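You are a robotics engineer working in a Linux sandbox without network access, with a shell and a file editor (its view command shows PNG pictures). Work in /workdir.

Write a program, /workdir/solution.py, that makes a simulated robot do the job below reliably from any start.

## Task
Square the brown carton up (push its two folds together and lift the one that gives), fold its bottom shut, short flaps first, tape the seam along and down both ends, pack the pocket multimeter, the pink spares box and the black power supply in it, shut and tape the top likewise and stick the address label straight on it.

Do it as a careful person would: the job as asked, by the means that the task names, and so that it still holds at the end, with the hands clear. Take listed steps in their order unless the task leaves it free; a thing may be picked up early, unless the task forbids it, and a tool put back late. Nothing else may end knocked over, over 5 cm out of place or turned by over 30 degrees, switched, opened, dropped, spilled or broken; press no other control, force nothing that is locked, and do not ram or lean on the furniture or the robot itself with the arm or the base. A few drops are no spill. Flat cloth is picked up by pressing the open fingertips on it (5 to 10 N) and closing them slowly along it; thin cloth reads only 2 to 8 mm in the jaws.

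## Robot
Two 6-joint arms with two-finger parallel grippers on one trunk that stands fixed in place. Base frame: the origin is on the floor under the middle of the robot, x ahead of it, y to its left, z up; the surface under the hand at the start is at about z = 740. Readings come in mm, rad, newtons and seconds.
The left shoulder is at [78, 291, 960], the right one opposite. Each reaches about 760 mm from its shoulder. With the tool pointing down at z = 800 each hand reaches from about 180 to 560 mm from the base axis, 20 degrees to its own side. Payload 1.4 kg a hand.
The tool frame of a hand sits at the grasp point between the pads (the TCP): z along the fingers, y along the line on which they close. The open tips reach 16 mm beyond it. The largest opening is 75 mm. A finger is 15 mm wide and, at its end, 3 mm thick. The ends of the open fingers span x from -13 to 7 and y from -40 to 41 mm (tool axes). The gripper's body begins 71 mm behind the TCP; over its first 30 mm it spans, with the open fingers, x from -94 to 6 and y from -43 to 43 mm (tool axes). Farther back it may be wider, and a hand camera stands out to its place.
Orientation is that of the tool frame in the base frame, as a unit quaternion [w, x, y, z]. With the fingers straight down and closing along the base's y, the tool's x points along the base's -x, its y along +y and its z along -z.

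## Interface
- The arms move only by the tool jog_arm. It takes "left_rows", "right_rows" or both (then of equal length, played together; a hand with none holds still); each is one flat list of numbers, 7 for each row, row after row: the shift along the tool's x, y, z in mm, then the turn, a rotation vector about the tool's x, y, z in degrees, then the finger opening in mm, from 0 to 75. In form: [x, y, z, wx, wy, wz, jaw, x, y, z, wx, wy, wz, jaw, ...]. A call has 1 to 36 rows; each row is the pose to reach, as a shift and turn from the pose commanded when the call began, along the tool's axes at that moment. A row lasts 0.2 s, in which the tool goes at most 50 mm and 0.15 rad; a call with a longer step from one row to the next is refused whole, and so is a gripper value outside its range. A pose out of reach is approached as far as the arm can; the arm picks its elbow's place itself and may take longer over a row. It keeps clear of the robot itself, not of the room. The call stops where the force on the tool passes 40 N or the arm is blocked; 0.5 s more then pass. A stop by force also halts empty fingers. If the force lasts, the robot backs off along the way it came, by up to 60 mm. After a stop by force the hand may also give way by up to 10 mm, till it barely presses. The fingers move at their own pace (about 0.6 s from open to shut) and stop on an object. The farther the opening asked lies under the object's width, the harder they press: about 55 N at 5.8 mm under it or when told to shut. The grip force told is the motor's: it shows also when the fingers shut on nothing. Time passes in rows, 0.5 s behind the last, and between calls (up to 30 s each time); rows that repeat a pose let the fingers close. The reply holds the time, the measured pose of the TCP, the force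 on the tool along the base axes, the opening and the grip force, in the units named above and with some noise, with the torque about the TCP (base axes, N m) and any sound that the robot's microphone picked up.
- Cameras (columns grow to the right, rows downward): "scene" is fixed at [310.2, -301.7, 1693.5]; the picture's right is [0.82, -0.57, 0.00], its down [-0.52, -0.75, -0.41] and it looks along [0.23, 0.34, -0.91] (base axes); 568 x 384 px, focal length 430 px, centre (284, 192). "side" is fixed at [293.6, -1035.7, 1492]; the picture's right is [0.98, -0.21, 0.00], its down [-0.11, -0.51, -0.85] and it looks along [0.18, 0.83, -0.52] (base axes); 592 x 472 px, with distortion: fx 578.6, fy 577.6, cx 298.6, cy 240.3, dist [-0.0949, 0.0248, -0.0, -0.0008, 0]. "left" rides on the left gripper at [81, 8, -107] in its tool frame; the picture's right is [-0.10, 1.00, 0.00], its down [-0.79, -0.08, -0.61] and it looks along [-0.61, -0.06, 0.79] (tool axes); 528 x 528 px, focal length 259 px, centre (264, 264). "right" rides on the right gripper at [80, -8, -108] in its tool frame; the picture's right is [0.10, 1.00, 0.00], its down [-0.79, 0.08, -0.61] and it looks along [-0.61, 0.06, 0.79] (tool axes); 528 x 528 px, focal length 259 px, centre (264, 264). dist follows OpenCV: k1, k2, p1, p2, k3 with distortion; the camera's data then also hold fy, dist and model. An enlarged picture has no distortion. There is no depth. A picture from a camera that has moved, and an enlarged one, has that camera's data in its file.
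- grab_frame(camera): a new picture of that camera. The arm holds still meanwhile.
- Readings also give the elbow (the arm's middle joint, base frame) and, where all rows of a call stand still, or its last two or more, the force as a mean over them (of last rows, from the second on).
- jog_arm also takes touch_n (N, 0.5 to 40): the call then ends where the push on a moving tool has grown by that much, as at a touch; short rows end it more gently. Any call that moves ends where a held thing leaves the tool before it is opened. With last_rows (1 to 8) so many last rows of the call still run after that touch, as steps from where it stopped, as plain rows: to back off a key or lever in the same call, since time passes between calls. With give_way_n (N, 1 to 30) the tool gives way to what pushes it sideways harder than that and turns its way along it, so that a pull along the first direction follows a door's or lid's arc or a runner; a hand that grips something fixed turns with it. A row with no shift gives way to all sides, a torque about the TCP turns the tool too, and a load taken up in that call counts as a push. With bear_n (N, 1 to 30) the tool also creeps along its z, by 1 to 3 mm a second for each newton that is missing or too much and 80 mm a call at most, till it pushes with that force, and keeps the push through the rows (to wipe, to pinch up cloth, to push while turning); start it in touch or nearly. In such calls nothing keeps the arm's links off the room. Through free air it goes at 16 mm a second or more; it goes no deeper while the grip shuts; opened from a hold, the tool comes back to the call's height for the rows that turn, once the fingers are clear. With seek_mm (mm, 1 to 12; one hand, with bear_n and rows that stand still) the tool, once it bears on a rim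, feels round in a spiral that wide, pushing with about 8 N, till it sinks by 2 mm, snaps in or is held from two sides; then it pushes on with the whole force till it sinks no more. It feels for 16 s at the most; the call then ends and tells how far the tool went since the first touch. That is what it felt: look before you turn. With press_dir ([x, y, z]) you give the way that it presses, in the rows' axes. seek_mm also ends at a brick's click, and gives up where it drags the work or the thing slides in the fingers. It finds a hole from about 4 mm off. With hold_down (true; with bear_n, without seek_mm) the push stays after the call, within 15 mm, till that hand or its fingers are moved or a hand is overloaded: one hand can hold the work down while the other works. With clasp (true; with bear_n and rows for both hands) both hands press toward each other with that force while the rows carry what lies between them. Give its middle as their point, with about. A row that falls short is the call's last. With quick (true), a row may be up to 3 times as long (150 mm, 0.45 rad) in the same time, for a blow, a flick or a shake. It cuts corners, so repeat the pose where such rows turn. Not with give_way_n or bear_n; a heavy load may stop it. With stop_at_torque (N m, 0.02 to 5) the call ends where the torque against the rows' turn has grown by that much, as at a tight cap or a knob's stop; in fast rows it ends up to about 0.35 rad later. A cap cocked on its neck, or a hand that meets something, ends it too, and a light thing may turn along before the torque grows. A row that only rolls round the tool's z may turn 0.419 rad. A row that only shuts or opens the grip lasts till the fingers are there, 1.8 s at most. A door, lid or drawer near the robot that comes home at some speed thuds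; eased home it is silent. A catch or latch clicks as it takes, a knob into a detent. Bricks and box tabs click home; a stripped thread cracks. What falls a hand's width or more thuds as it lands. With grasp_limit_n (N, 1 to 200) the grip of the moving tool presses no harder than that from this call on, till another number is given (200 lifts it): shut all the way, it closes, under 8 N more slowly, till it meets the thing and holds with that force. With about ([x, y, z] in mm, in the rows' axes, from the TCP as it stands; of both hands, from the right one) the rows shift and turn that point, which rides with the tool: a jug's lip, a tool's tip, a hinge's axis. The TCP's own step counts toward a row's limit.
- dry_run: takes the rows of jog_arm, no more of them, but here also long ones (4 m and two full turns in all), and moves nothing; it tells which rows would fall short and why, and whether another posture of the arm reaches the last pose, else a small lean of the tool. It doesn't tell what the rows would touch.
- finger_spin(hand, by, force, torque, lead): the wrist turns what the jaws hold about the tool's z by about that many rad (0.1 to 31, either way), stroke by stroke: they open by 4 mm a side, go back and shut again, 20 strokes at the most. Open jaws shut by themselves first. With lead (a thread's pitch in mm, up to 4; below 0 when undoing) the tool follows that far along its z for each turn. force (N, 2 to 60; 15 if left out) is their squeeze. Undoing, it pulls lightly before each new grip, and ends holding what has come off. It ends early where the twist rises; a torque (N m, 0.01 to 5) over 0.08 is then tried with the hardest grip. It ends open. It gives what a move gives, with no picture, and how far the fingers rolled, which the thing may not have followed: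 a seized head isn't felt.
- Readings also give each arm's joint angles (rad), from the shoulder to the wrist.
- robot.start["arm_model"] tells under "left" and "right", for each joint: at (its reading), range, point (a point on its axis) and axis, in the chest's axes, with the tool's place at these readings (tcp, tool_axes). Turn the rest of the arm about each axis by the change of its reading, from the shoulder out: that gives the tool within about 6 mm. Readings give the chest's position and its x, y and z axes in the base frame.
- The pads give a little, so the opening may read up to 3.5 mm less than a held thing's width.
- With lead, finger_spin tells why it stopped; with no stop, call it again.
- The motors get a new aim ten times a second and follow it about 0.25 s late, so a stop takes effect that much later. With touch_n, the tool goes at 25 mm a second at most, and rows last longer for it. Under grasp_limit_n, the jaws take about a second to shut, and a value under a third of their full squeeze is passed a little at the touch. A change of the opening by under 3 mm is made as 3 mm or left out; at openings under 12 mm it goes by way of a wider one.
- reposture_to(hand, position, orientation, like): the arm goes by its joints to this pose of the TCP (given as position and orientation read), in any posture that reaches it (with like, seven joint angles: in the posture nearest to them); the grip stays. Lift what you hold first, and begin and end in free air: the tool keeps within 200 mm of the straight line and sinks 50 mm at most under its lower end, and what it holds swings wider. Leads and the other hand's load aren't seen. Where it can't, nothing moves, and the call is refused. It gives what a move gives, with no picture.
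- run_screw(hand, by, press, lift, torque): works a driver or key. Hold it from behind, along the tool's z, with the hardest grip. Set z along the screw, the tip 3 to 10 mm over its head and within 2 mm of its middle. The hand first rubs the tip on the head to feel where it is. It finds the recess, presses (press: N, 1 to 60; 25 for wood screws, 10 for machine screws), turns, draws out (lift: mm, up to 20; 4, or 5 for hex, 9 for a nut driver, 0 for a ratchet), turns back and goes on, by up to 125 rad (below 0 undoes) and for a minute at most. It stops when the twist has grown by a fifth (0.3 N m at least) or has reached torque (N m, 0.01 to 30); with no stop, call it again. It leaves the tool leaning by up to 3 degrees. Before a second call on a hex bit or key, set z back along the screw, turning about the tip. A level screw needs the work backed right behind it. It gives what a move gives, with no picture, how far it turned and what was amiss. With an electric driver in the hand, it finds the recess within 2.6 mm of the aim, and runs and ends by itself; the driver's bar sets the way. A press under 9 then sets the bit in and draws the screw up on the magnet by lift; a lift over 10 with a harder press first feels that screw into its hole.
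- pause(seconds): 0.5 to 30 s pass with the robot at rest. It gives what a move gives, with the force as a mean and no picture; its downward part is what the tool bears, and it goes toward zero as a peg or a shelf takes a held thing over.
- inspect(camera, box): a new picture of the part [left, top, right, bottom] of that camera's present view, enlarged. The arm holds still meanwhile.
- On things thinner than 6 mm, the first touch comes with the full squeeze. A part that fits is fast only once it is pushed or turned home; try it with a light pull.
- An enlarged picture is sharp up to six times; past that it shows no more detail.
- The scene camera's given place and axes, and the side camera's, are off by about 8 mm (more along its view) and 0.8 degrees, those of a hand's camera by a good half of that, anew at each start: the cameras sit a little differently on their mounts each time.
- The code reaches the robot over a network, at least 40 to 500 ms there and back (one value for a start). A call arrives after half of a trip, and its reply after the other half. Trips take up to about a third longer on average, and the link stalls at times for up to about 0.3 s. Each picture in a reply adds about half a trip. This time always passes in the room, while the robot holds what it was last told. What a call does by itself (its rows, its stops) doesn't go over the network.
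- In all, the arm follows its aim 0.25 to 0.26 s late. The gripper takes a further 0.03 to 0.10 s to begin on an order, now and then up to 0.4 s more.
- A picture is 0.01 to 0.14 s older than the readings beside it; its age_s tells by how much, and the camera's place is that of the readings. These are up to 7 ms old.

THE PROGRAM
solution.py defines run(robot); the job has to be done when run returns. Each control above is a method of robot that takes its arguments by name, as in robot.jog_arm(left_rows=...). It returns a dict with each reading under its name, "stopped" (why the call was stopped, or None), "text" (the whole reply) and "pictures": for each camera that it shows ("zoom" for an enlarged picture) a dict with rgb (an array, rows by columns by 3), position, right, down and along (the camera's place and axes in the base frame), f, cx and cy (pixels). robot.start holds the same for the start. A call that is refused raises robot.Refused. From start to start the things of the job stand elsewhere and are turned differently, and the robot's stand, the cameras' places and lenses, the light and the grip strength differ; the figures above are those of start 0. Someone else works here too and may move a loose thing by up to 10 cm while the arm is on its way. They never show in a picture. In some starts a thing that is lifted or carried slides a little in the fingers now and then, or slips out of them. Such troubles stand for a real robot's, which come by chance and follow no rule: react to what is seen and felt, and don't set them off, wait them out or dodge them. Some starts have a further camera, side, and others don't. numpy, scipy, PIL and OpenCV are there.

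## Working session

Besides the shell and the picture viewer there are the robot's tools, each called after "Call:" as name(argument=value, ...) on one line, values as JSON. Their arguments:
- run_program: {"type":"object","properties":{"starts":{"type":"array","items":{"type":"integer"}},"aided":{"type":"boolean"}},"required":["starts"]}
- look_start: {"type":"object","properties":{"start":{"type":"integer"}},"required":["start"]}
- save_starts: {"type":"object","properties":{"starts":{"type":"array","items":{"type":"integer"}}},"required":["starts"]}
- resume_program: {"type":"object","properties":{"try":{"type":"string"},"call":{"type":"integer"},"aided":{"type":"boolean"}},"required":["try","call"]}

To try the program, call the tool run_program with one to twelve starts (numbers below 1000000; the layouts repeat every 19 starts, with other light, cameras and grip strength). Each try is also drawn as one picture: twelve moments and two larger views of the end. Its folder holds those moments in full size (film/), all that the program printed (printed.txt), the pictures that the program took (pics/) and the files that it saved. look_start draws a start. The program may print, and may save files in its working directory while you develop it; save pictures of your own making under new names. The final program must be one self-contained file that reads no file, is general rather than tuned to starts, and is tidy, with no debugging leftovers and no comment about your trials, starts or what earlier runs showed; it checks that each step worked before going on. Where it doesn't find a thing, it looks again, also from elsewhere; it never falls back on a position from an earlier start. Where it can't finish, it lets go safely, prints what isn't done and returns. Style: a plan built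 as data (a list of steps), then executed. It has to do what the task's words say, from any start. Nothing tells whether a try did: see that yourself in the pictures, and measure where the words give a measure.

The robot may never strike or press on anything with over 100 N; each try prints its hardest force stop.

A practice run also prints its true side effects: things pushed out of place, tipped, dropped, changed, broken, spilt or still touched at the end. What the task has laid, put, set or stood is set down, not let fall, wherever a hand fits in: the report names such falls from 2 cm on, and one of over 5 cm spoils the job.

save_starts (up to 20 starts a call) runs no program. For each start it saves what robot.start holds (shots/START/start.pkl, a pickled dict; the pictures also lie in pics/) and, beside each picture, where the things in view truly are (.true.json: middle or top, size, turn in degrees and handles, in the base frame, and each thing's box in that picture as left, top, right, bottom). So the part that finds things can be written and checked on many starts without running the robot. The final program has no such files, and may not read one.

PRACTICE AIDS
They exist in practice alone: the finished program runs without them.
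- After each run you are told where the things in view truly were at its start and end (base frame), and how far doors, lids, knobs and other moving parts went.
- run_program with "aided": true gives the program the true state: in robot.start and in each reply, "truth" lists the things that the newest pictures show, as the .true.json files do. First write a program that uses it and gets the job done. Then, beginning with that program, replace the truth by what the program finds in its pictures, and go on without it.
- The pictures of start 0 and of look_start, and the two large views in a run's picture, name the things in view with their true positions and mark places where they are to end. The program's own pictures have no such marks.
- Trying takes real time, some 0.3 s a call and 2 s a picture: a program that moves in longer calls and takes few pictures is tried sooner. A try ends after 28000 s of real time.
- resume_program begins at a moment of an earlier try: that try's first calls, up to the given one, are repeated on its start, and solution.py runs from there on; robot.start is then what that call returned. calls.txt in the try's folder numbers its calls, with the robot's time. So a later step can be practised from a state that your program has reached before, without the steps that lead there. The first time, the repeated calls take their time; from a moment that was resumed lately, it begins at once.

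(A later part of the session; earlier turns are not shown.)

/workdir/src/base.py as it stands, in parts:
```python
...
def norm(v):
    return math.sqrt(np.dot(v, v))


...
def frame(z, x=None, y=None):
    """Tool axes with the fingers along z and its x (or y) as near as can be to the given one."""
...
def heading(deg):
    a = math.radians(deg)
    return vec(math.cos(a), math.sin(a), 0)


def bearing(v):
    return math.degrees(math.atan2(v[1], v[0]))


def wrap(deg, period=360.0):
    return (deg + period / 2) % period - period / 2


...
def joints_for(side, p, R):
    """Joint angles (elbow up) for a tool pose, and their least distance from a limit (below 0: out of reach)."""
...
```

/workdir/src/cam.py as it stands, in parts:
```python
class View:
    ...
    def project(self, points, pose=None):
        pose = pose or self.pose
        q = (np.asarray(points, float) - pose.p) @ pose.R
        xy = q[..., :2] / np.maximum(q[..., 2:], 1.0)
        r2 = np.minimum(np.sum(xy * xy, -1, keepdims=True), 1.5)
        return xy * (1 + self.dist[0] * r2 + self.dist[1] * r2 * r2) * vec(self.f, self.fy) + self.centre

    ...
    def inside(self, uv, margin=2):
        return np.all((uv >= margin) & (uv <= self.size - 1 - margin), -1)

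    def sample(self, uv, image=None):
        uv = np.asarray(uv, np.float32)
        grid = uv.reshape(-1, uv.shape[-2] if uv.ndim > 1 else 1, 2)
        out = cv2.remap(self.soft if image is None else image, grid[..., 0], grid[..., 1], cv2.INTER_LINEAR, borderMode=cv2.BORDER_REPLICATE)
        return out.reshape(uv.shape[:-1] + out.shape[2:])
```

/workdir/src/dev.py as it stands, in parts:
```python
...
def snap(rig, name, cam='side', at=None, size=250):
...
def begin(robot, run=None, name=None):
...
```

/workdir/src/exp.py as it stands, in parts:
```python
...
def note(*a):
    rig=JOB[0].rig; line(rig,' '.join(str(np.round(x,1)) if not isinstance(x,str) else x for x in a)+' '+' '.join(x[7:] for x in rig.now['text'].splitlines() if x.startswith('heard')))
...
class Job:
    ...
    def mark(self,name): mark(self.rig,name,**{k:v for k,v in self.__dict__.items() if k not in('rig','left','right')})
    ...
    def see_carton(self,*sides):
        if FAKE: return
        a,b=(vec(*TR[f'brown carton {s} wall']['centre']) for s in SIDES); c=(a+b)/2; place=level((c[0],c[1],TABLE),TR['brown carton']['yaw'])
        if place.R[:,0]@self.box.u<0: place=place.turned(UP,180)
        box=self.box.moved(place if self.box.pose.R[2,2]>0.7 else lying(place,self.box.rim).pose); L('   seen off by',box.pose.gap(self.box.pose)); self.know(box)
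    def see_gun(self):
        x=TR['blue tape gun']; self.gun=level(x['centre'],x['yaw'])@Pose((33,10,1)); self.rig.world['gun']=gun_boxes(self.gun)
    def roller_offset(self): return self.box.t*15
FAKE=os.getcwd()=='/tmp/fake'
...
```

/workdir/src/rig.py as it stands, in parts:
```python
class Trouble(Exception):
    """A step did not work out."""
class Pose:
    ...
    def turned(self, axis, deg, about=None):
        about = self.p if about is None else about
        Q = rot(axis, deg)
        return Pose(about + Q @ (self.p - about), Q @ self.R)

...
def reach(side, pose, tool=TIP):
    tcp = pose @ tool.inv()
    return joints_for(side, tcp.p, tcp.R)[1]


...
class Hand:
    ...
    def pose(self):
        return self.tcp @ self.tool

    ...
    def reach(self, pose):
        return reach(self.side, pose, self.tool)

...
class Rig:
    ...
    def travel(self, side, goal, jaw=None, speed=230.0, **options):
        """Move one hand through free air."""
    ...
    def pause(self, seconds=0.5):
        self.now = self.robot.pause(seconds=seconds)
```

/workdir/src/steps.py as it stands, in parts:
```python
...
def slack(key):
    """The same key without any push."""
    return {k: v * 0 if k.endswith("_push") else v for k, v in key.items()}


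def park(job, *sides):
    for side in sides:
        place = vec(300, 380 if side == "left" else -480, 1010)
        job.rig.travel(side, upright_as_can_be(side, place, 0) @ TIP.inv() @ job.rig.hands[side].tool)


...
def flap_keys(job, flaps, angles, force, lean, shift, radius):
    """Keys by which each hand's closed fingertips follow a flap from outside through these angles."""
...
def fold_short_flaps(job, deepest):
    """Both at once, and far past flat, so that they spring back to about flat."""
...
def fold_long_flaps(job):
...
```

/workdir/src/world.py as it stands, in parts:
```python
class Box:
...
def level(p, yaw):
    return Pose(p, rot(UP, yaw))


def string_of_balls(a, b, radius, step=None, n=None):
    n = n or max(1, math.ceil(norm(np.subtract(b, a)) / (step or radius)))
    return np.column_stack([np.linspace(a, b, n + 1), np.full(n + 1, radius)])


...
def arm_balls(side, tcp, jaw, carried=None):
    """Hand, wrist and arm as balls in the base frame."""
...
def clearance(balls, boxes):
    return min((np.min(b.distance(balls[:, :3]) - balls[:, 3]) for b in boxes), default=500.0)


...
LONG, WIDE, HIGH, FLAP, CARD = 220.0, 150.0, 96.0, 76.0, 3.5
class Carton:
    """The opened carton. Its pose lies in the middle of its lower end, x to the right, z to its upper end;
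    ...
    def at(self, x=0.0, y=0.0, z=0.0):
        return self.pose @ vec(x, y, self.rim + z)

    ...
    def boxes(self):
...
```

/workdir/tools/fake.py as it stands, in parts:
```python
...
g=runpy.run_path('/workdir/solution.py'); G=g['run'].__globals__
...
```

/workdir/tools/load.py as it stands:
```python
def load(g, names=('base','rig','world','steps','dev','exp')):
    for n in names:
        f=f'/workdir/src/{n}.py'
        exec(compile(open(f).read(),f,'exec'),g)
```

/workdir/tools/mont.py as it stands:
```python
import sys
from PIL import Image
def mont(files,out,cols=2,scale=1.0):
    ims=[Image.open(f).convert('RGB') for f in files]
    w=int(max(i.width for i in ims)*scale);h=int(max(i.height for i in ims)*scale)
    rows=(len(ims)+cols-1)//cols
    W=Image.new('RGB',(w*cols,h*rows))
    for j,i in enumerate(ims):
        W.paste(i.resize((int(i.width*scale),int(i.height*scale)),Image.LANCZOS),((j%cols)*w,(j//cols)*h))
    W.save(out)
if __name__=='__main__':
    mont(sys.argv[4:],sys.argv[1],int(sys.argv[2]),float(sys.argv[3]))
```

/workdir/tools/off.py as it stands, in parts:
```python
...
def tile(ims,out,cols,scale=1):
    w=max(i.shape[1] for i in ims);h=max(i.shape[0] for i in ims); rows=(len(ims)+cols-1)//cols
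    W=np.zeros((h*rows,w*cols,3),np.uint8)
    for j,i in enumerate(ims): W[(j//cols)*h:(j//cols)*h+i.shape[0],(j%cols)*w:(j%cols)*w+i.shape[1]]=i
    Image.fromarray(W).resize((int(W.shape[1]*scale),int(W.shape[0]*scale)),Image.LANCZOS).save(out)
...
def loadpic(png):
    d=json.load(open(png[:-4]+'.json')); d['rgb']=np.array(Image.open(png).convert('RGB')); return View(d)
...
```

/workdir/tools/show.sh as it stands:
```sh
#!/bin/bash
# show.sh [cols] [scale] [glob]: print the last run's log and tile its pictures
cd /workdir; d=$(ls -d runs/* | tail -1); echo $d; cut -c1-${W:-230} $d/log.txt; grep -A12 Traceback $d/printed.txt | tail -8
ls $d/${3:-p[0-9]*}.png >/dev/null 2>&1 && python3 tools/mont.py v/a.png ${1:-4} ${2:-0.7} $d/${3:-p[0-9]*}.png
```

View /workdir/v/a.png

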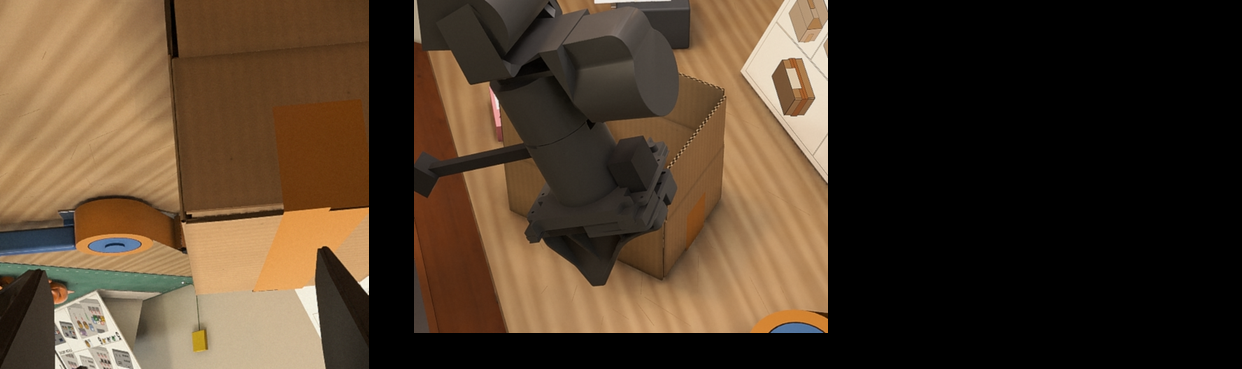

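```bash
cd /workdir
mkdir -p /tmp/w; cat > /tmp/w/a.py <<'E'
import sys,os; os.chdir('/tmp/w'); sys.path.insert(0,'/workdir/tools')
from load import load; load(globals())
box=Carton(level((420,-150,TABLE),-50),ON_BOTTOM)
def tcp(u,t,z,lean,side): return Pose(box.pose@vec(u,t,z),rot(box.u,side)@frame(box.u*sin(lean)-UP*cos(lean),x=-box.u))
for lean in (-24,-16,-8,0,8,16,24,32):
    r=[(min(clearance(arm_balls('right',tcp(u,0,z,lean,0),55),box.boxes()) for z in (31,60,100,140)),u) for u in range(-80,90,2)]
    c,u=max(r); print(lean,'best u',u,'clear',round(c,1),'reach',[round(joints_for('right',*(lambda p:(p.p,p.R))(tcp(u,t,z,lean,s)))[1],2) for t,z,s in ((0,215,0),(0,215,10),(0,140,0),(-40,70,-12),(-40,31,-12),(38,31,12))],
      'side',[round(clearance(arm_balls('right',tcp(u,t,31,lean,s),55),box.boxes()),1) for t,s in((-38,-8),(-38,-12),(-38,-16),(36,8),(36,12),(36,16))])
for n in range(19):
    T={x['name']:x for c in('scene','side') for x in json.load(open(f'/workdir/shots/{n}/pics/000_{c}.true.json'))['things']}
    out=[]
    for k in ('pocket multimeter','pink spares box','black power supply','label feeder'):
        x=T.get(k)
        if not x: out.append('-'); continue
        P=level((*x['centre'][:2],TABLE),x['yaw']+90)
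        best=lambda s:max(joints_for(s,P@vec(0,0,24),P.R@rot(UP,f)@frame((sin(l),0,-cos(l)),x=(-1,0,0)))[1] for f in (0,180) for l in (0,))
        out.append(f"{int(x['centre'][0])},{int(x['centre'][1])},{int(x['yaw'])} R{best('right'):.1f} L{best('left'):.1f}")
    print(n,' | '.join(out))
E
python3 /tmp/w/a.py
```

```text
-24 best u -52 clear 6.8 reach [np.float64(0.08), np.float64(0.29), np.float64(0.34), np.float64(0.39), np.float64(0.49), np.float64(0.88)] side [np.float64(-13.2), np.float64(-9.5), np.float64(-5.7), np.float64(-11.2), np.float64(-7.5), np.float64(-3.7)]
-16 best u -32 clear 7.8 reach [np.float64(0.1), np.float64(0.33), np.float64(0.37), np.float64(0.41), np.float64(0.52), np.float64(0.93)] side [np.float64(-11.2), np.float64(-6.5), np.float64(-1.7), np.float64(-9.2), np.float64(-4.5), np.float64(0.3)]
-8 best u -10 clear 10.6 reach [np.float64(0.12), np.float64(0.36), np.float64(0.4), np.float64(0.44), np.float64(0.55), np.float64(0.92)] side [np.float64(-9.3), np.float64(-3.7), np.float64(2.0), np.float64(-7.3), np.float64(-1.7), np.float64(4.0)]
0 best u 6 clear 9.0 reach [np.float64(0.17), np.float64(0.41), np.float64(0.45), np.float64(0.49), np.float64(0.6), np.float64(0.9)] side [np.float64(-7.6), np.float64(-1.2), np.float64(3.5), np.float64(-5.6), np.float64(0.8), np.float64(5.5)]
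8 best u 18 clear 8.0 reach [np.float64(0.23), np.float64(0.47), np.float64(0.51), np.float64(0.54), np.float64(0.66), np.float64(0.87)] side [np.float64(-7.6), np.float64(-1.1), np.float64(3.3), np.float64(-5.6), np.float64(0.9), np.float64(5.3)]
16 best u 30 clear 6.9 reach [np.float64(0.29), np.float64(0.54), np.float64(0.57), np.float64(0.6), np.float64(0.72), np.float64(0.85)] side [np.float64(-7.8), np.float64(-1.4), np.float64(3.2), np.float64(-5.8), np.float64(0.6), np.float64(5.2)]
24 best u 44 clear 8.4 reach [np.float64(0.36), np.float64(0.61), np.float64(0.64), np.float64(0.67), np.float64(0.8), np.float64(0.84)] side [np.float64(-8.2), np.float64(-2.1), np.float64(3.2), np.float64(-6.2), np.float64(-0.1), np.float64(5.2)]
32 best u 54 clear 11.7 reach [np.float64(0.43), np.float64(0.68), np.float64(0.71), np.float64(0.75), np.float64(0.86), np.float64(0.83)] side [np.float64(-8.9), np.float64(-3.0), np.float64(2.9), np.float64(-6.9), np.float64(-1.0), np.float64(4.9)]
0 516,271,-132 R-3.2 L0.5 | 389,198,136 R-0.9 L0.9 | 501,120,1 R-0.8 L0.5 | -
1 311,192,-145 R0.0 L0.9 | 278,38,-130 R0.7 L0.9 | 399,-10,79 R0.6 L0.5 | 566,52,-115 R-1.0 L-1.1
2 504,32,-174 R0.0 L-0.1 | 356,53,-37 R0.5 L0.6 | 612,7,27 R-1.6 L-0.9 | -
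3 281,144,-89 R0.3 L0.9 | 283,43,11 R0.7 L0.9 | 408,39,-84 R0.2 L0.6 | 422,177,-101 R-0.8 L0.8
4 271,73,87 R0.7 L1.0 | 249,-14,-81 R0.9 L0.9 | 408,108,172 R-0.5 L0.8 | -
5 314,98,-68 R0.4 L1.0 | 327,-11,8 R0.8 L0.7 | 549,-103,123 R-0.6 L-1.5 | 511,43,-64 R-0.9 L-0.0
6 326,247,87 R-1.0 L0.9 | 354,121,-3 R-0.3 L0.9 | 389,15,-95 R0.6 L0.6 | 545,123,-96 R-1.3 L-0.4
7 553,270,-11 R-3.0 L0.5 | 387,138,-158 R0.0 L0.8 | 516,125,-108 R-1.1 L0.0 | -
8 406,294,42 R-2.3 L0.9 | 390,145,-93 R-0.0 L0.8 | 537,118,-103 R-1.3 L-0.3 | -
9 390,99,103 R-0.3 L0.8 | 222,-18,26 R1.0 L0.8 | 363,-24,116 R0.7 L0.7 | -
10 382,202,-12 R-0.7 L0.7 | 331,70,-5 R0.5 L0.9 | 424,75,140 R-0.5 L0.7 | 582,218,-106 R-3.0 L-0.6
11 227,108,-95 R0.7 L0.8 | 227,11,-176 R0.9 L0.9 | 521,86,-67 R-0.8 L-0.1 | 365,63,-84 R0.5 L0.8
12 448,5,91 R0.1 L0.2 | 451,190,-126 R-1.5 L0.7 | 654,-39,-83 R-1.2 L-1.9 | -
13 395,242,-9 R-1.0 L0.6 | 491,78,16 R-0.4 L0.3 | 551,206,130 R-2.1 L0.1 | -
14 423,127,-112 R-0.2 L0.7 | 405,15,-87 R0.5 L0.6 | 630,-21,140 R-1.0 L-1.9 | -
15 522,100,-177 R-0.8 L0.2 | 474,-19,-83 R-0.1 L-0.2 | 679,-35,148 R-1.7 L-2.8 | -
16 457,198,-113 R-1.5 L0.7 | 360,77,102 R0.3 L0.8 | 459,17,12 R0.1 L0.2 | 627,81,-71 R-1.8 L-0.7
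17 535,186,12 R-2.0 L0.4 | 387,54,-35 R0.2 L0.6 | 521,17,-81 R-0.6 L-0.3 | -
18 399,55,-144 R0.5 L0.7 | 338,233,119 R-0.5 L0.9 | 553,-10,-122 R-0.3 L-1.1 | -
```

```bash
cd /workdir; cat tools/gun2.py; python3 - <<'E'
import json
for n in (0,5,15):
    T={x['name']:x for c in('scene','side') for x in json.load(open(f'/workdir/shots/{n}/pics/000_{c}.true.json'))['things']}
    print(n,[ (k,v.get('centre'),v.get('size'),v.get('yaw'),v.get('tilt')) for k,v in T.items() if 'brown' not in k])
import glob
print([ (n,len(glob.glob(f'/workdir/shots/{n}/pics/*.png'))) for n in range(19)])
print(glob.glob('/workdir/shots/0/pics/*'))
E
```

```text
exec(open('/workdir/tools/kin2.py').read().split('from multiprocessing')[0])
def blobs(v):
    im=v.soft
    m=((im[...,2]>im[...,0]+8)&(im[...,2]>im[...,1]+3)).astype(np.uint8)
    n,lab,stt,cen=cv2.connectedComponentsWithStats(m); out=[]
    for i in np.argsort(-stt[1:,4])[:8]+1:
        ys,xs=np.nonzero(lab==i)
        if len(xs)<60: continue
        P=v.on_level(np.c_[xs,ys],795.)
        if P[:,1].mean()>-300 or not 200<P[:,0].mean()<800: continue
        ev,E=np.linalg.eigh(np.cov(P[:,:2].T)); out.append((np.sqrt(ev),P.mean(0),E[:,1],stt[i]))
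    return out
for s in range(19):
    tr={x['name']:x for x in json.load(open(f'shots/{s}/pics/000_side.true.json'))['things']}
    for cam in ('scene','side'):
        tr.update({x['name']:x for x in json.load(open(f'shots/{s}/pics/000_{cam}.true.json'))['things']})
    line=f"{s} C{tr['brown carton inside']['top'][:2]} {tr['brown carton inside']['yaw']} F{tr.get('address label',{}).get('centre')} {tr.get('address label',{}).get('yaw')}"
    for cam in ('scene','side'):
        v=loadpic(f'shots/{s}/pics/000_{cam}.png'); B=blobs(v)
        hub=[b for b in B if 13<b[0][0]<21 and b[0][1]<22]; han=[b for b in B if b[0][1]>22 and b[0][0]<14]
        if hub and han:
            h=hub[0][1]; d=vec(*han[0][2],0); d*=np.sign(d@(h-han[0][1])); g=Pose((h[0],h[1],770),rot(UP,bearing(d)))
            line+=f"\n    {cam} hub {h[:2]} nose {bearing(d):.0f} room "+' '.join(f"{reach('right',g@grip(a,1)):.2f}" for a in (0,10,20,30))+f" roll {np.degrees(joints_for('right',(g@grip(0,1)).p,(g@grip(0,1)).R)[0][5]):.0f}"
        elif hub: line+=f"\n    {cam} hub {hub[0][1][:2]}"
    print(line)
0 [('pocket multimeter', [516.0, 271.0, 754.0], [55.0, 105.0, 29.0], -132.0, 0), ('pink spares box', [389.0, 198.0, 754.0], [50.0, 90.0, 28.0], 136.0, 0), ('black power supply', [501.0, 120.0, 755.0], [45.0, 80.0, 30.0], 1.0, 0), ('address label', [629.0, 182.0, 815.0], [76.0, 114.0, 0.0], -87.0, 0)]
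5 [('pocket multimeter', [314.0, 98.0, 754.0], [55.0, 105.0, 29.0], -68.0, 0), ('pink spares box', [327.0, -11.0, 754.0], [50.0, 90.0, 28.0], 8.0, 0), ('black power supply', [549.0, -103.0, 755.0], [45.0, 80.0, 30.0], 123.0, 0), ('address label', [488.0, 32.0, 815.0], [76.0, 114.0, 0.0], -64.0, 0), ('label feeder', [511.0, 43.0, 777.0], [120.0, 118.0, 75.0], -64.0, 0)]
15 [('pocket multimeter', [522.0, 100.0, 754.0], [55.0, 105.0, 29.0], -177.0, 0), ('pink spares box', [474.0, -19.0, 754.0], [50.0, 90.0, 28.0], -83.0, 0), ('black power supply', [679.0, -35.0, 755.0], [45.0, 80.0, 30.0], 148.0, 0), ('address label', [662.0, 105.0, 815.0], [76.0, 114.0, 0.0], -103.0, 0)]
[(0, 4), (1, 4), (2, 4), (3, 4), (4, 4), (5, 4), (6, 4), (7, 4), (8, 4), (9, 4), (10, 4), (11, 4), (12, 4), (13, 4), (14, 4), (15, 4), (16, 4), (17, 4), (18, 4)]
['/workdir/shots/0/pics/000_scene.png', '/workdir/shots/0/pics/000_left.json', '/workdir/shots/0/pics/000_left.png', '/workdir/shots/0/pics/000_side.true.json', '/workdir/shots/0/pics/000_scene.json', '/workdir/shots/0/pics/000_scene.true.json', '/workdir/shots/0/pics/000_right.true.json', '/workdir/shots/0/pics/000_right.png', '/workdir/shots/0/pics/000_left.true.json', '/workdir/shots/0/pics/000_side.json', '/workdir/shots/0/pics/000_right.json', '/workdir/shots/0/pics/000_side.png']
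```

```bash
cd /workdir; cat > /tmp/w/b.py <<'E'
import sys; sys.path.insert(0,'/workdir/tools')
from off import *
ims=[]
for n in range(19):
    ys=np.arange(450,-800,-3.0); xs=np.arange(900,100,-3.0); Y,X=np.meshgrid(ys,xs); P=np.dstack([X,Y,X*0+745])
    im=np.zeros(X.shape+(3,),np.uint8)
    for c in ('side','scene'):
        v=loadpic(f'/workdir/shots/{n}/pics/000_{c}.png'); uv=v.project(P); ok=v.inside(uv); im[ok]=v.sample(uv,v.rgb)[ok]
    T={x['name']:x for c in('scene','side','left','right') for x in json.load(open(f'/workdir/shots/{n}/pics/000_{c}.true.json'))['things']}
    px=lambda p:(int((450-p[1])/3),int((900-p[0])/3))
    def rect(c,yaw,a,b,col): cv2.polylines(im,[np.array([px(vec(*c[:2],0)+heading(yaw)*s*a/2+heading(yaw+90)*t*b/2) for s,t in((1,1),(1,-1),(-1,-1),(-1,1))])],True,col,1)
    for k,x in T.items():
        if k=='brown carton': rect(vec(*x['centre'])+heading(x['yaw'])*75,x['yaw'],370,248,(0,255,0))
        elif 'brown' not in k: rect(x['centre'],x['yaw'],*x['size'][:2],(0,255,255))
    for x in (200,400,600,800):
        for y in range(-600,401,200): cv2.circle(im,px((x,y)),2 if y==0 else 1,(255,0,0),-1)
    cv2.putText(im,str(n),(5,20),0,0.7,(255,255,255),2); ims.append(im)
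tile(ims,'/workdir/v/a.png',4)
E
python3 /tmp/w/b.py
```

```text
(no output)
```

View /workdir/v/a.png

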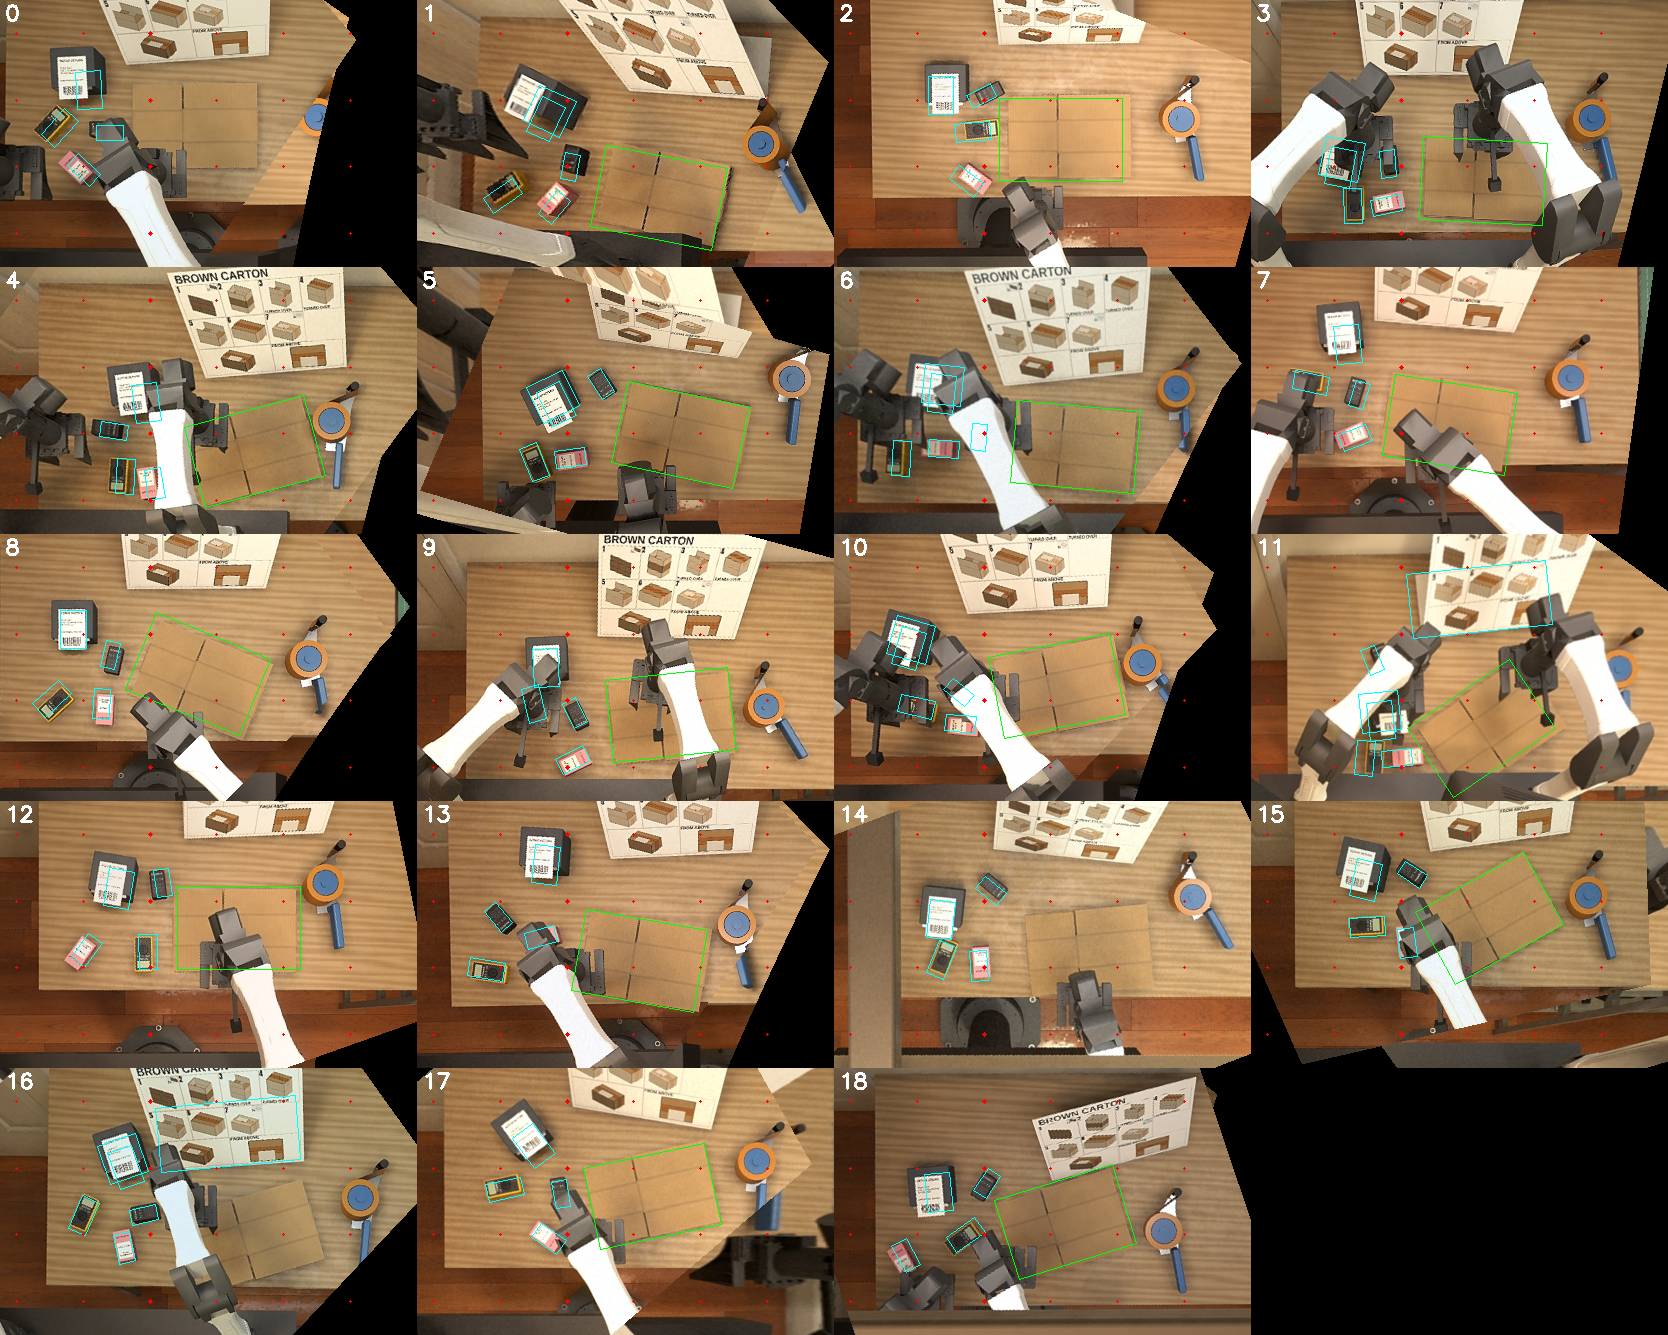

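```bash
cd /workdir; python3 - <<'E'
s=open('src/world.py').read()
s+='''

ITEMS = {"pocket multimeter": (105.0, 55.0, 29.0), "pink spares box": (90.0, 50.0, 28.0), "black power supply": (80.0, 45.0, 30.0)}


def item_box(name, place):
    """An item's axes: from the middle of its underside, x along its length."""
    return Box(place @ Pose((0, 0, ITEMS[name][2] / 2)), ITEMS[name])


def item_balls(name):
    length, width, height = ITEMS[name]
    r = height / 2
    return np.vstack([string_of_balls((r - length / 2, y, r), (length / 2 - r, y, r), r) for y in (r - width / 2, width / 2 - r)])
'''
open('src/world.py','w').write(s)
s=open('src/steps.py').read()
s+='''

SLOTS = {"pocket multimeter": dict(x=-10, row=1, lean=-8, along=0),
         "pink spares box": dict(x=54, row=-1, lean=32, along=0),
         "black power supply": dict(x=-32, row=-1, lean=-16, along=20)}


def item_grip(name, lean, along=0, tilt=0, turn=0):
    """The TCP in an item's axes, with the fingertips just clear of the table."""
    height = 7 + 16 * cos(lean) + 8 * sin(abs(lean)) + (ITEMS[name][1] / 2 + 10) * sin(abs(tilt))
    return level((0, 0, 0), turn) @ Pose((along, 0, height), rot((1, 0, 0), tilt) @ frame((sin(lean), 0, -cos(lean)), x=(-1, 0, 0)))


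def grip_room(hand, name, tcp):
    """How comfortably (1: just enough) the hand gets to this grip on an item and up from it."""
    poses = [p @ hand.tool for p in (tcp, tcp + UP * 70)]
    room = min(hand.reach(p) for p in poses) / 0.15
    return room if room < 1 else min([room] + [hand.room(p, ITEMS[name][1] + 20, but=(name, "table"), alone=True) / 8 for p in poses])


def packing_grip(job, name, place):
    grips = [item_grip(name, SLOTS[name]["lean"], SLOTS[name]["along"], turn=turn) for turn in (0, 180)]
    return max(((grip_room(job.right, name, place @ g), g) for g in grips), key=lambda g: g[0])


def take_item(job, hand, name, grip):
    rig, tcp, width = job.rig, job.items[name] @ grip, ITEMS[name][1]
    hand.use(Pose((0, 0, 0)))
    rig.travel(hand.side, tcp + UP * 70, width + 20)
    rig.go({hand.side: tcp + UP * 25}, {hand.side: tcp, "speed": 50}, speed=100)
    rig.grip(hand.side, 0, grasp_limit_n=22)
    note("took", name, hand.width)
    del rig.world[name]
    balls = item_balls(name)
    hand.carried = np.column_stack([grip.inv() @ balls[:, :3], balls[:, 3]])
    rig.go({hand.side: tcp + UP * 70}, speed=100)


def bring_near(job, name):
    """Move an item to where the right hand can take it the way it has to go into the carton."""
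    rig, place = job.rig, job.items[name]
    ways = [(hand, item_grip(name, lean, 0, tilt, turn)) for tilt in (0, 8, -8, 16, -16, 24, -24) for lean in (0, 15, -15, 30, -30, 45, -45)
            for turn in (0, 180) for hand in (job.left, job.right)]
    others = [b for key, boxes in rig.world.items() if key not in (name, "table") for b in boxes]
    spots = [level((x, y, TABLE), yaw) for x in range(int(job.edge) + 60, 520, 25) for y in range(-400, 200, 25) for yaw in range(0, 180, 20)]
    spots.sort(key=lambda spot: norm(spot.p - place.p) + abs(wrap(bearing(spot.R[:, 0]) - bearing(place.R[:, 0]), 180)) / 2)
    balls = item_balls(name)
    spots = (s for s in spots if clearance(np.column_stack([s @ balls[:, :3], balls[:, 3]]), others) > 20 and packing_grip(job, name, s)[0] > 1.8)
    spots = list(itertools.islice(spots, 60))
    for hand, grip in ways:
        if grip_room(hand, name, place @ grip) > 1:
            spot = next((t for s in spots for t in (s, s.turned(UP, 180)) if grip_room(hand, name, t @ grip) > 1.5), None)
            if spot:
                break
    else:
        raise Trouble(f"the {name} is out of reach")
    park(job, "right" if hand is job.left else "left")
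    take_item(job, hand, name, grip)
    tcp = spot @ grip
    rig.travel(hand.side, tcp + UP * 70)
    rig.go({hand.side: tcp + UP * 15}, {hand.side: tcp, "speed": 40}, speed=100)
    hand.carried = None
    rig.go({hand.side + "_jaw": ITEMS[name][1] + 20, "rows": 4}, {hand.side: tcp + UP * 70}, speed=100)
    hand.use(TIP)
    job.know_item(name, spot)


def pack(job, name):
    rig, hand, slot = job.rig, job.right, SLOTS[name]
    job.see_item(name)
    if packing_grip(job, name, job.items[name])[0] < 1:
        bring_near(job, name)
        job.see_item(name)
    park(job, "left")
    job.see_carton("right")
    take_item(job, hand, name, packing_grip(job, name, job.items[name])[1])
    box, grip, width = job.seen["right"], item_grip(name, slot["lean"]), ITEMS[name][1]
    first = 16 if slot["lean"] > 0 else -16
    row = slot["row"] * (WIDE / 2 - width / 2 - 10)

    def key(shift, y, z, tilt):
        return {"right": box.pose @ Pose((slot["x"] + shift, y, 2 * CARD + z), rot((1, 0, 0), tilt)) @ grip}

    way = [key(first, 0, 190, 10), key(first, 0, 70, 4), key(-first / 4, 0, 62, 4), key(0, 0, 42, 0), key(0, row, 40, 14 * slot["row"])]
    rig.travel("right", way[0]["right"])
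    for k in way[1:]:
        rig.go(k, speed=70)
        note("in")
    rig.go(key(0, row, 6, 14 * slot["row"]), speed=40)
    note("down")
    hand.carried = None
    rig.go({"right_jaw": width + 8, "rows": 4}, *way[::-1], speed=90)
    note("out")
    hand.use(TIP)
'''
open('src/steps.py','w').write(s)
s=open('src/exp.py').read()
s=s.replace("    def roller_offset","""    edge=230
    def know_item(self,name,place): self.__dict__.setdefault('items',{})[name]=place; self.rig.world[name]=[item_box(name,place)]
    def see_item(self,name):
        if FAKE and name in self.__dict__.get('items',{}): return
        x=TR[name]; self.know_item(name,level((*x['centre'][:2],TABLE),x['yaw']+90))
    def roller_offset""")
open('src/exp.py','w').write(s)
E
cat > solution.py <<'E'
import sys; sys.path.insert(0,'/workdir/tools')
from load import load; load(globals())
def run(robot):
    rig,S=begin(robot,'042','up'); job=Job(rig,S); job.see_gun()
    for n in ('pink spares box','black power supply','pocket multimeter'):
        pack(job,n); x=TR[n]; L(n,job.box.pose.inv()@x['centre'],x['yaw'],x['tilt']); job.mark(n.split()[0])
    park(job,'right'); snap(rig,'in','scene',job.box.at(0,0,-30),200)
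    fold_short_flaps(job,140); note('short'); fold_long_flaps(job); note('long'); job.mark('long')
E
time python3 tools/fake.py
```

```text
fake ok
real	0m7.881s
user	0m7.941s
sys	0m0.083s
```

Call:
resume_program(try="042_start10", call=122, aided=true)

```text
start 10: the program ran to its end; ended at 605 s after 75 calls; force stops 1, the hardest at 40 N; side effects: ship carton back top is still touched; ship carton front top is still touched; picture: runs/043_start10/film.png
truly, at the start (base frame, mm): brown carton middle [430.0, -145.0, 742.0], turned -79.0 degrees; pocket multimeter middle [382.0, 202.0, 754.0], turned -12.0 degrees; brown carton inside top [389.0, -154.0, 818.0], turned -79.0 degrees; pink spares box middle [331.0, 70.0, 754.0], turned -5.0 degrees; black power supply middle [424.0, 75.0, 755.0], turned 140.0 degrees; address label middle [557.0, 225.0, 815.0], turned -106.0 degrees; brown carton left bottom flap middle [343.0, -127.0, 748.0], turned to 0.0 degrees (shut 90.0, open 0.0); brown carton front bottom flap middle [346.0, -162.0, 742.0], turned to 0.0 degrees (shut 90.0, open 0.0); brown carton left wall middle [423.0, -111.0, 748.0], turned to 2.0 degrees (shut 90.0, open 0.0); brown carton left top flap middle [504.0, -95.0, 748.0], turned to 0.0 degrees (shut 90.0, open 0.0); brown carton front top flap middle [515.0, -129.0, 742.0], turned to 0.0 degrees (shut 90.0, open 0.0); brown carton back bottom flap middle [374.0, -309.0, 751.0], turned to 0.0 degrees (shut 90.0, open 0.0); brown carton back wall middle [459.0, -293.0, 751.0], turned to 178.0 degrees (shut 90.0, open 0.0); label feeder middle [582.0, 218.0, 777.0], turned -106.0 degrees; brown carton right bottom flap middle [385.0, -343.0, 744.0], turned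 to -0.0 degrees (shut 90.0, open 0.0); brown carton right wall middle [466.0, -327.0, 744.0], turned to 2.0 degrees (shut 90.0, open 0.0)
truly, at the end (base frame, mm): brown carton middle [426.0, -50.0, 790.0], turned -16.0 degrees; pocket multimeter middle [384.0, 137.0, 754.0], turned -109.0 degrees; brown carton inside top [405.0, -124.0, 748.0], turned -16.0 degrees; pink spares box middle [424.0, -170.0, 761.0], turned -114.0 degrees; black power supply middle [331.0, -139.0, 762.0], turned -105.0 degrees; address label middle [557.0, 225.0, 815.0], turned -106.0 degrees; brown carton front top flap middle [422.0, -65.0, 873.0], turned to 23.9 degrees (shut 90.0, open 0.0); brown carton back top flap middle [387.0, -188.0, 875.0], turned to 16.3 degrees (shut 90.0, open 0.0); brown carton left top flap middle [334.0, -103.0, 838.0], turned to 84.3 degrees (shut 90.0, open 0.0); brown carton right top flap middle [476.0, -145.0, 840.0], turned to 81.9 degrees (shut 90.0, open 0.0); brown carton back wall middle [384.0, -198.0, 790.0], turned to 90.6 degrees (shut 90.0, open 0.0); brown carton front bottom flap middle [415.0, -87.0, 742.0], turned to 90.1 degrees (shut 90.0, open 0.0); brown carton left wall middle [298.0, -92.0, 790.0], turned to 89.4 degrees (shut 90.0, open 0.0); brown carton right wall middle [512.0, -156.0, 790.0], turned to 89.4 degrees (shut 90.0, open 0.0); brown carton back bottom flap middle [395.0, -161.0, 742.0], turned to 90.1 degrees (shut 90.0, open 0.0); brown carton left bottom flap middle [335.0, -103.0, 745.0], turned to 89.8 degrees (shut 90.0, open 0.0)
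truly, parts that move: brown carton left bottom flap turns from 90 (shut) to 0 (open) degrees: 0 at the start, 0 to 90.1 on the way, 89.8 at the end; brown carton front bottom flap turns from 90 (shut) to 0 (open) degrees: 0 at the start, 0 to 90.3 on the way, 90.1 at the end; brown carton left wall turns from 90 (shut) to 0 (open) degrees: 2 at the start, 2 to 89.4 on the way, 89.4 at the end; brown carton left top flap turns from 90 (shut) to 0 (open) degrees: 0 at the start, -1.1 to 137.3 on the way, 84.3 at the end; brown carton front top flap turns from 90 (shut) to 0 (open) degrees: 0 at the start, -6.8 to 23.9 on the way, 23.9 at the end; brown carton back bottom flap turns from 90 (shut) to 0 (open) degrees: 0 at the start, 0 to 90.3 on the way, 90.1 at the end; brown carton back wall turns from 90 (shut) to 0 (open) degrees: 178 at the start, 90.6 to 178 on the way, 90.6 at the end; brown carton right bottom flap turns from 90 (shut) to 0 (open) degrees: -0 at the start, -0 to 90.3 on the way, 89.8 at the end
```

```bash
cd /workdir; W=220 tools/show.sh 3 1 | sed 's/kB=90.*rB=90//; s/^\(in\|down\|out\) .* r m\(.*\)/\1 m\2/; s/  */ /g'
```

```text
runs/043_start10
took pink spares box 48.8 l m[0 -1 1] F[0 0 1] r m[0 1 0] F[0 0 0] C 474 -86 790 -51 90
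 seen off by (13.124404748406688, 0.9999999999999964)
took pink spares box 48.8 l m[-1 0 -1] F[1 0 0] r m[0 0 0] F[-1 -1 1] C 474 -86 790 -51 90
in m[-1 -1 0] F[-1 -1 0] C 474 -86 790 -51 90
in m[-1 -1 -1] F[0 0 -1] C 473 -86 790 -51 90
in m[-1 -1 -1] F[-2 -1 -1] C 473 -85 790 -51 90
in m[-1 1 0] F[-3 -2 0] C 473 -85 790 -51 90
down m[1 0 3] F[-3 -1 6] C 473 -86 790 -51 90
out m[0 0 0] F[-1 0 -2] C 471 -88 790 -51 90
pink spares box [ 38.9 -35.4 21. ] -139.0 0
MARK pink call 142
took black power supply 44.8 l m[0 0 0] F[0 0 1] r m[0 0 0] F[1 0 1] C 471 -88 790 -51 90
 seen off by (2.692582403567252, 0.0)
took black power supply 46.6 l m[0 0 0] F[1 0 0] r m[0 0 1] F[0 0 1] C 471 -88 790 -51 90
in m[0 -1 0] F[0 0 0] C 461 -77 790 -52 90
in m[0 -1 -1] F[-3 -1 -1] C 461 -77 790 -52 90
in m[1 -2 -1] F[-3 -1 -1] C 461 -77 790 -52 90
in m[1 -1 -2] F[-3 -1 0] C 461 -77 790 -52 90
down m[-3 8 15] F[0 0 18] rt=-6 C 462 -77 790 -52 90
out m[0 -1 -1] F[-1 0 -1] rt=-1 C 465 -84 790 -50 90
black power supply [-72. -38.9 22. ] -137.0 0
MARK black call 163
took pocket multimeter 54.8 l m[0 0 1] F[0 0 1] r m[1 0 1] F[1 -1 0] rt=-1 C 465 -84 790 -50 90
 seen off by (6.519202405202649, 0.9999999999999964)
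took pocket multimeter 12.9 l m[0 1 0] F[1 0 0] r m[9 -2 15] F[-3 -1 15] rt=-1 C 465 -84 790 -50 90
in m[-1 1 1] F[-2 -1 0] rt=-1 C 465 -84 790 -50 90
in m[-1 0 1] F[-2 0 0] rt=-1 C 465 -84 790 -50 90
in m[-1 -1 1] F[-3 -1 0] rt=-1 C 465 -84 790 -50 90
in m[-1 -1 -1] F[3 1 -1] rt=-1 C 465 -84 790 -50 90
down m[-1 -1 0] F[0 0 1] rt=-1 C 465 -84 790 -50 90
out m[0 -1 -1] F[2 1 0] rt=-1 C 465 -84 790 -50 90
pocket multimeter [-223.8 156.5 14. ] -109.0 0
MARK pocket call 184
 seen off by (0.0, 0.0)
deep l m[0 0 1] F[1 -1 4] r m[4 -1 -1] F[1 2 1] rt=133 C 465 -83 790 -50 90
short l m[0 1 -1] F[0 0 -1] r m[-1 1 -1] F[0 0 -1] rt=80 C 465 -83 790 -50 90
 seen off by (0.5, 0.0)
 !! call 195 stopped in row 19 (left hand): the force on the tool passed its limit at 40 N (the readings are from after the stop); the commanded pose is now the measured one []
flat l m[0 0 0] F[4 0 4] r m[0 0 0] F[-3 0 1] rt=81 C 469 -77 790 -47 90
long l m[-5 22 -20] F[1 6 -3] r m[-3 -14 -6] F[-4 -6 -2] rt=82 C 426 -50 790 -16 90
MARK long call 197
```

View /workdir/v/a.png

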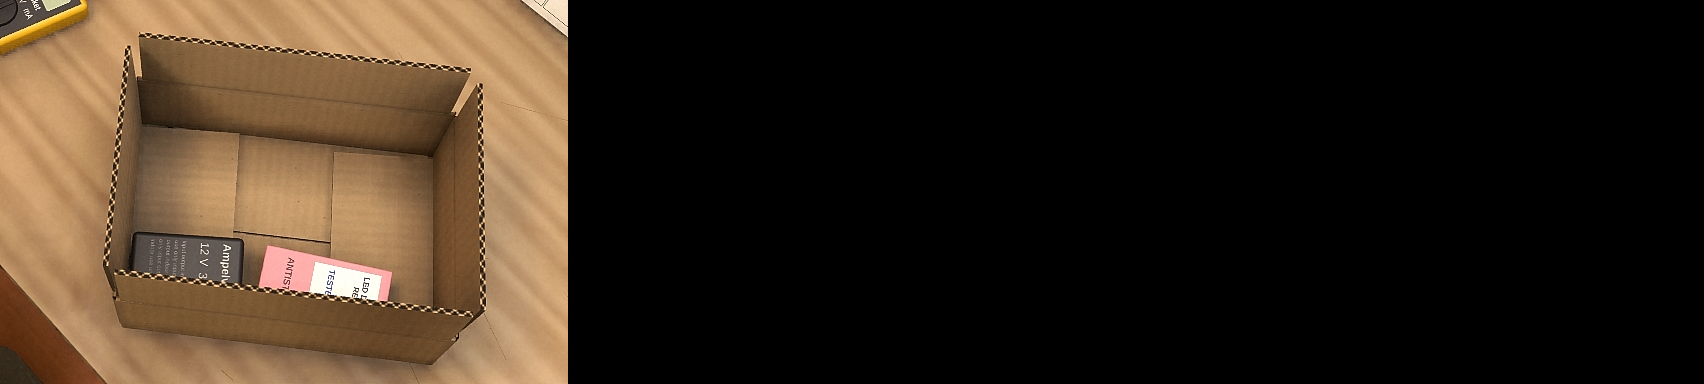

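```bash
cd /workdir; cat > solution.py <<'E'
import sys; sys.path.insert(0,'/workdir/tools')
from load import load; load(globals())
def fl(tag): L(tag,[(round(TR[f'brown carton {s} top flap']['now'],1)) for s in SIDES],round(JOB[0].rig.now['clock']))
def run(robot):
    rig,S=begin(robot,'043','pocket'); job=Job(rig,S); job.see_gun(); job.see_carton()
    keys = flap_keys(job, {"left": "left", "right": "right"}, (10, 25, 45, 65, 85, 105, 120, 130, 136), 3.8, 33, 0, 56)
    for side in SIDES: rig.travel(side, keys[0][side], 0)
    rig.go(*keys[1:], speed=70)
    for hold in (0,0,0,10,20,30,60):
        if hold: rig.pause(min(hold,30))
        if hold>30: rig.pause(hold-30)
        fl(f'deep {hold}')
        rig.go(*[slack(k) for k in keys[-2:4:-1]], speed=100); fl('rest')
        if hold in(20,60): rig.pause(20); fl('rest later')
        if hold<60: rig.go(*keys[6:],speed=70)
E
python3 tools/fake.py
```

```text
fake ok
```

Call:
resume_program(try="043_start10", call=184, aided=true)

```text
start 10: the program ran to its end; ended at 757 s after 23 calls; force stops 1, the hardest at 40 N; side effects: none; picture: runs/044_start10/film.png
truly, at the start (base frame, mm): brown carton middle [430.0, -145.0, 742.0], turned -79.0 degrees; pocket multimeter middle [382.0, 202.0, 754.0], turned -12.0 degrees; brown carton inside top [389.0, -154.0, 818.0], turned -79.0 degrees; pink spares box middle [331.0, 70.0, 754.0], turned -5.0 degrees; black power supply middle [424.0, 75.0, 755.0], turned 140.0 degrees; address label middle [557.0, 225.0, 815.0], turned -106.0 degrees; brown carton left bottom flap middle [343.0, -127.0, 748.0], turned to 0.0 degrees (shut 90.0, open 0.0); brown carton front bottom flap middle [346.0, -162.0, 742.0], turned to 0.0 degrees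 (shut 90.0, open 0.0); brown carton left wall middle [423.0, -111.0, 748.0], turned to 2.0 degrees (shut 90.0, open 0.0); brown carton left top flap middle [504.0, -95.0, 748.0], turned to 0.0 degrees (shut 90.0, open 0.0); brown carton front top flap middle [515.0, -129.0, 742.0], turned to 0.0 degrees (shut 90.0, open 0.0); brown carton back bottom flap middle [374.0, -309.0, 751.0], turned to 0.0 degrees (shut 90.0, open 0.0); brown carton back wall middle [459.0, -293.0, 751.0], turned to 178.0 degrees (shut 90.0, open 0.0); label feeder middle [582.0, 218.0, 777.0], turned -106.0 degrees; brown carton right bottom flap middle [385.0, -343.0, 744.0], turned to -0.0 degrees (shut 90.0, open 0.0); brown carton right wall middle [466.0, -327.0, 744.0], turned to 2.0 degrees (shut 90.0, open 0.0)
truly, at the end (base frame, mm): brown carton middle [448.0, -49.0, 790.0], turned -49.0 degrees; pocket multimeter middle [413.0, 154.0, 754.0], turned -121.0 degrees; brown carton inside top [390.0, -99.0, 748.0], turned -49.0 degrees; pink spares box middle [396.0, -156.0, 761.0], turned -140.0 degrees; address label middle [557.0, 225.0, 815.0], turned -106.0 degrees; brown carton left top flap middle [343.0, -43.0, 847.0], turned to 70.0 degrees (shut 90.0, open 0.0); brown carton right top flap middle [466.0, -187.0, 872.0], turned to -1.4 degrees (shut 90.0, open 0.0); brown carton back top flap middle [336.0, -154.0, 876.0], turned to 0.7 degrees (shut 90.0, open 0.0); brown carton front top flap middle [448.0, -49.0, 876.0], turned to -1.3 degrees (shut 90.0, open 0.0); brown carton left wall middle [319.0, -17.0, 790.0], turned to 87.5 degrees (shut 90.0, open 0.0); brown carton back wall middle [336.0, -154.0, 790.0], turned to 92.5 degrees (shut 90.0, open 0.0);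 brown carton left bottom flap middle [345.0, -45.0, 746.0], turned to 89.7 degrees (shut 90.0, open 0.0); brown carton right wall middle [465.0, -186.0, 790.0], turned to 87.5 degrees (shut 90.0, open 0.0); brown carton back bottom flap middle [365.0, -129.0, 742.0], turned to 89.9 degrees (shut 90.0, open 0.0); brown carton front bottom flap middle [419.0, -74.0, 742.0], turned to 89.9 degrees (shut 90.0, open 0.0); brown carton right bottom flap middle [439.0, -158.0, 746.0], turned to 89.7 degrees (shut 90.0, open 0.0)
truly, parts that move: brown carton left bottom flap turns from 90 (shut) to 0 (open) degrees: 0 at the start, 0 to 89.9 on the way, 89.7 at the end; brown carton front bottom flap turns from 90 (shut) to 0 (open) degrees: 0 at the start, 0 to 90.2 on the way, 89.9 at the end; brown carton left wall turns from 90 (shut) to 0 (open) degrees: 2 at the start, 2 to 87.6 on the way, 87.5 at the end; brown carton left top flap turns from 90 (shut) to 0 (open) degrees: 0 at the start, -0.1 to 118.9 on the way, 70 at the end; brown carton front top flap turns from 90 (shut) to 0 (open) degrees: 0 at the start, -1.5 to 0 on the way, -1.3 at the end; brown carton back bottom flap turns from 90 (shut) to 0 (open) degrees: 0 at the start, 0 to 90.2 on the way, 89.9 at the end; brown carton back wall turns from 90 (shut) to 0 (open) degrees: 178 at the start, 92.4 to 178 on the way, 92.5 at the end; brown carton right bottom flap turns from 90 (shut) to 0 (open) degrees: -0 at the start, -0 to 89.9 on the way, 89.7 at the end
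```

```bash
cd /workdir; tools/show.sh
```

```text
runs/044_start10
   seen off by (0.0, 0.0)
deep 0 [118.6, -1.5] 560
rest [62.5, -1.5] 562
deep 0 [118.9, -3.0] 565
rest [65.5, -1.4] 567
deep 0 [117.8, -5.2] 570
rest [67.0, -1.4] 572
deep 10 [117.4, -6.6] 586
rest [69.4, -1.4] 588
deep 20 [117.8, -7.4] 611
rest [70.0, -1.4] 614
rest later [70.0, -1.4] 634
deep 30 [106.6, -11.2] 668
rest [70.0, -1.5] 670
deep 60 [102.4, -11.6] 734
rest [70.0, -1.4] 736
rest later [70.0, -1.4] 757
```

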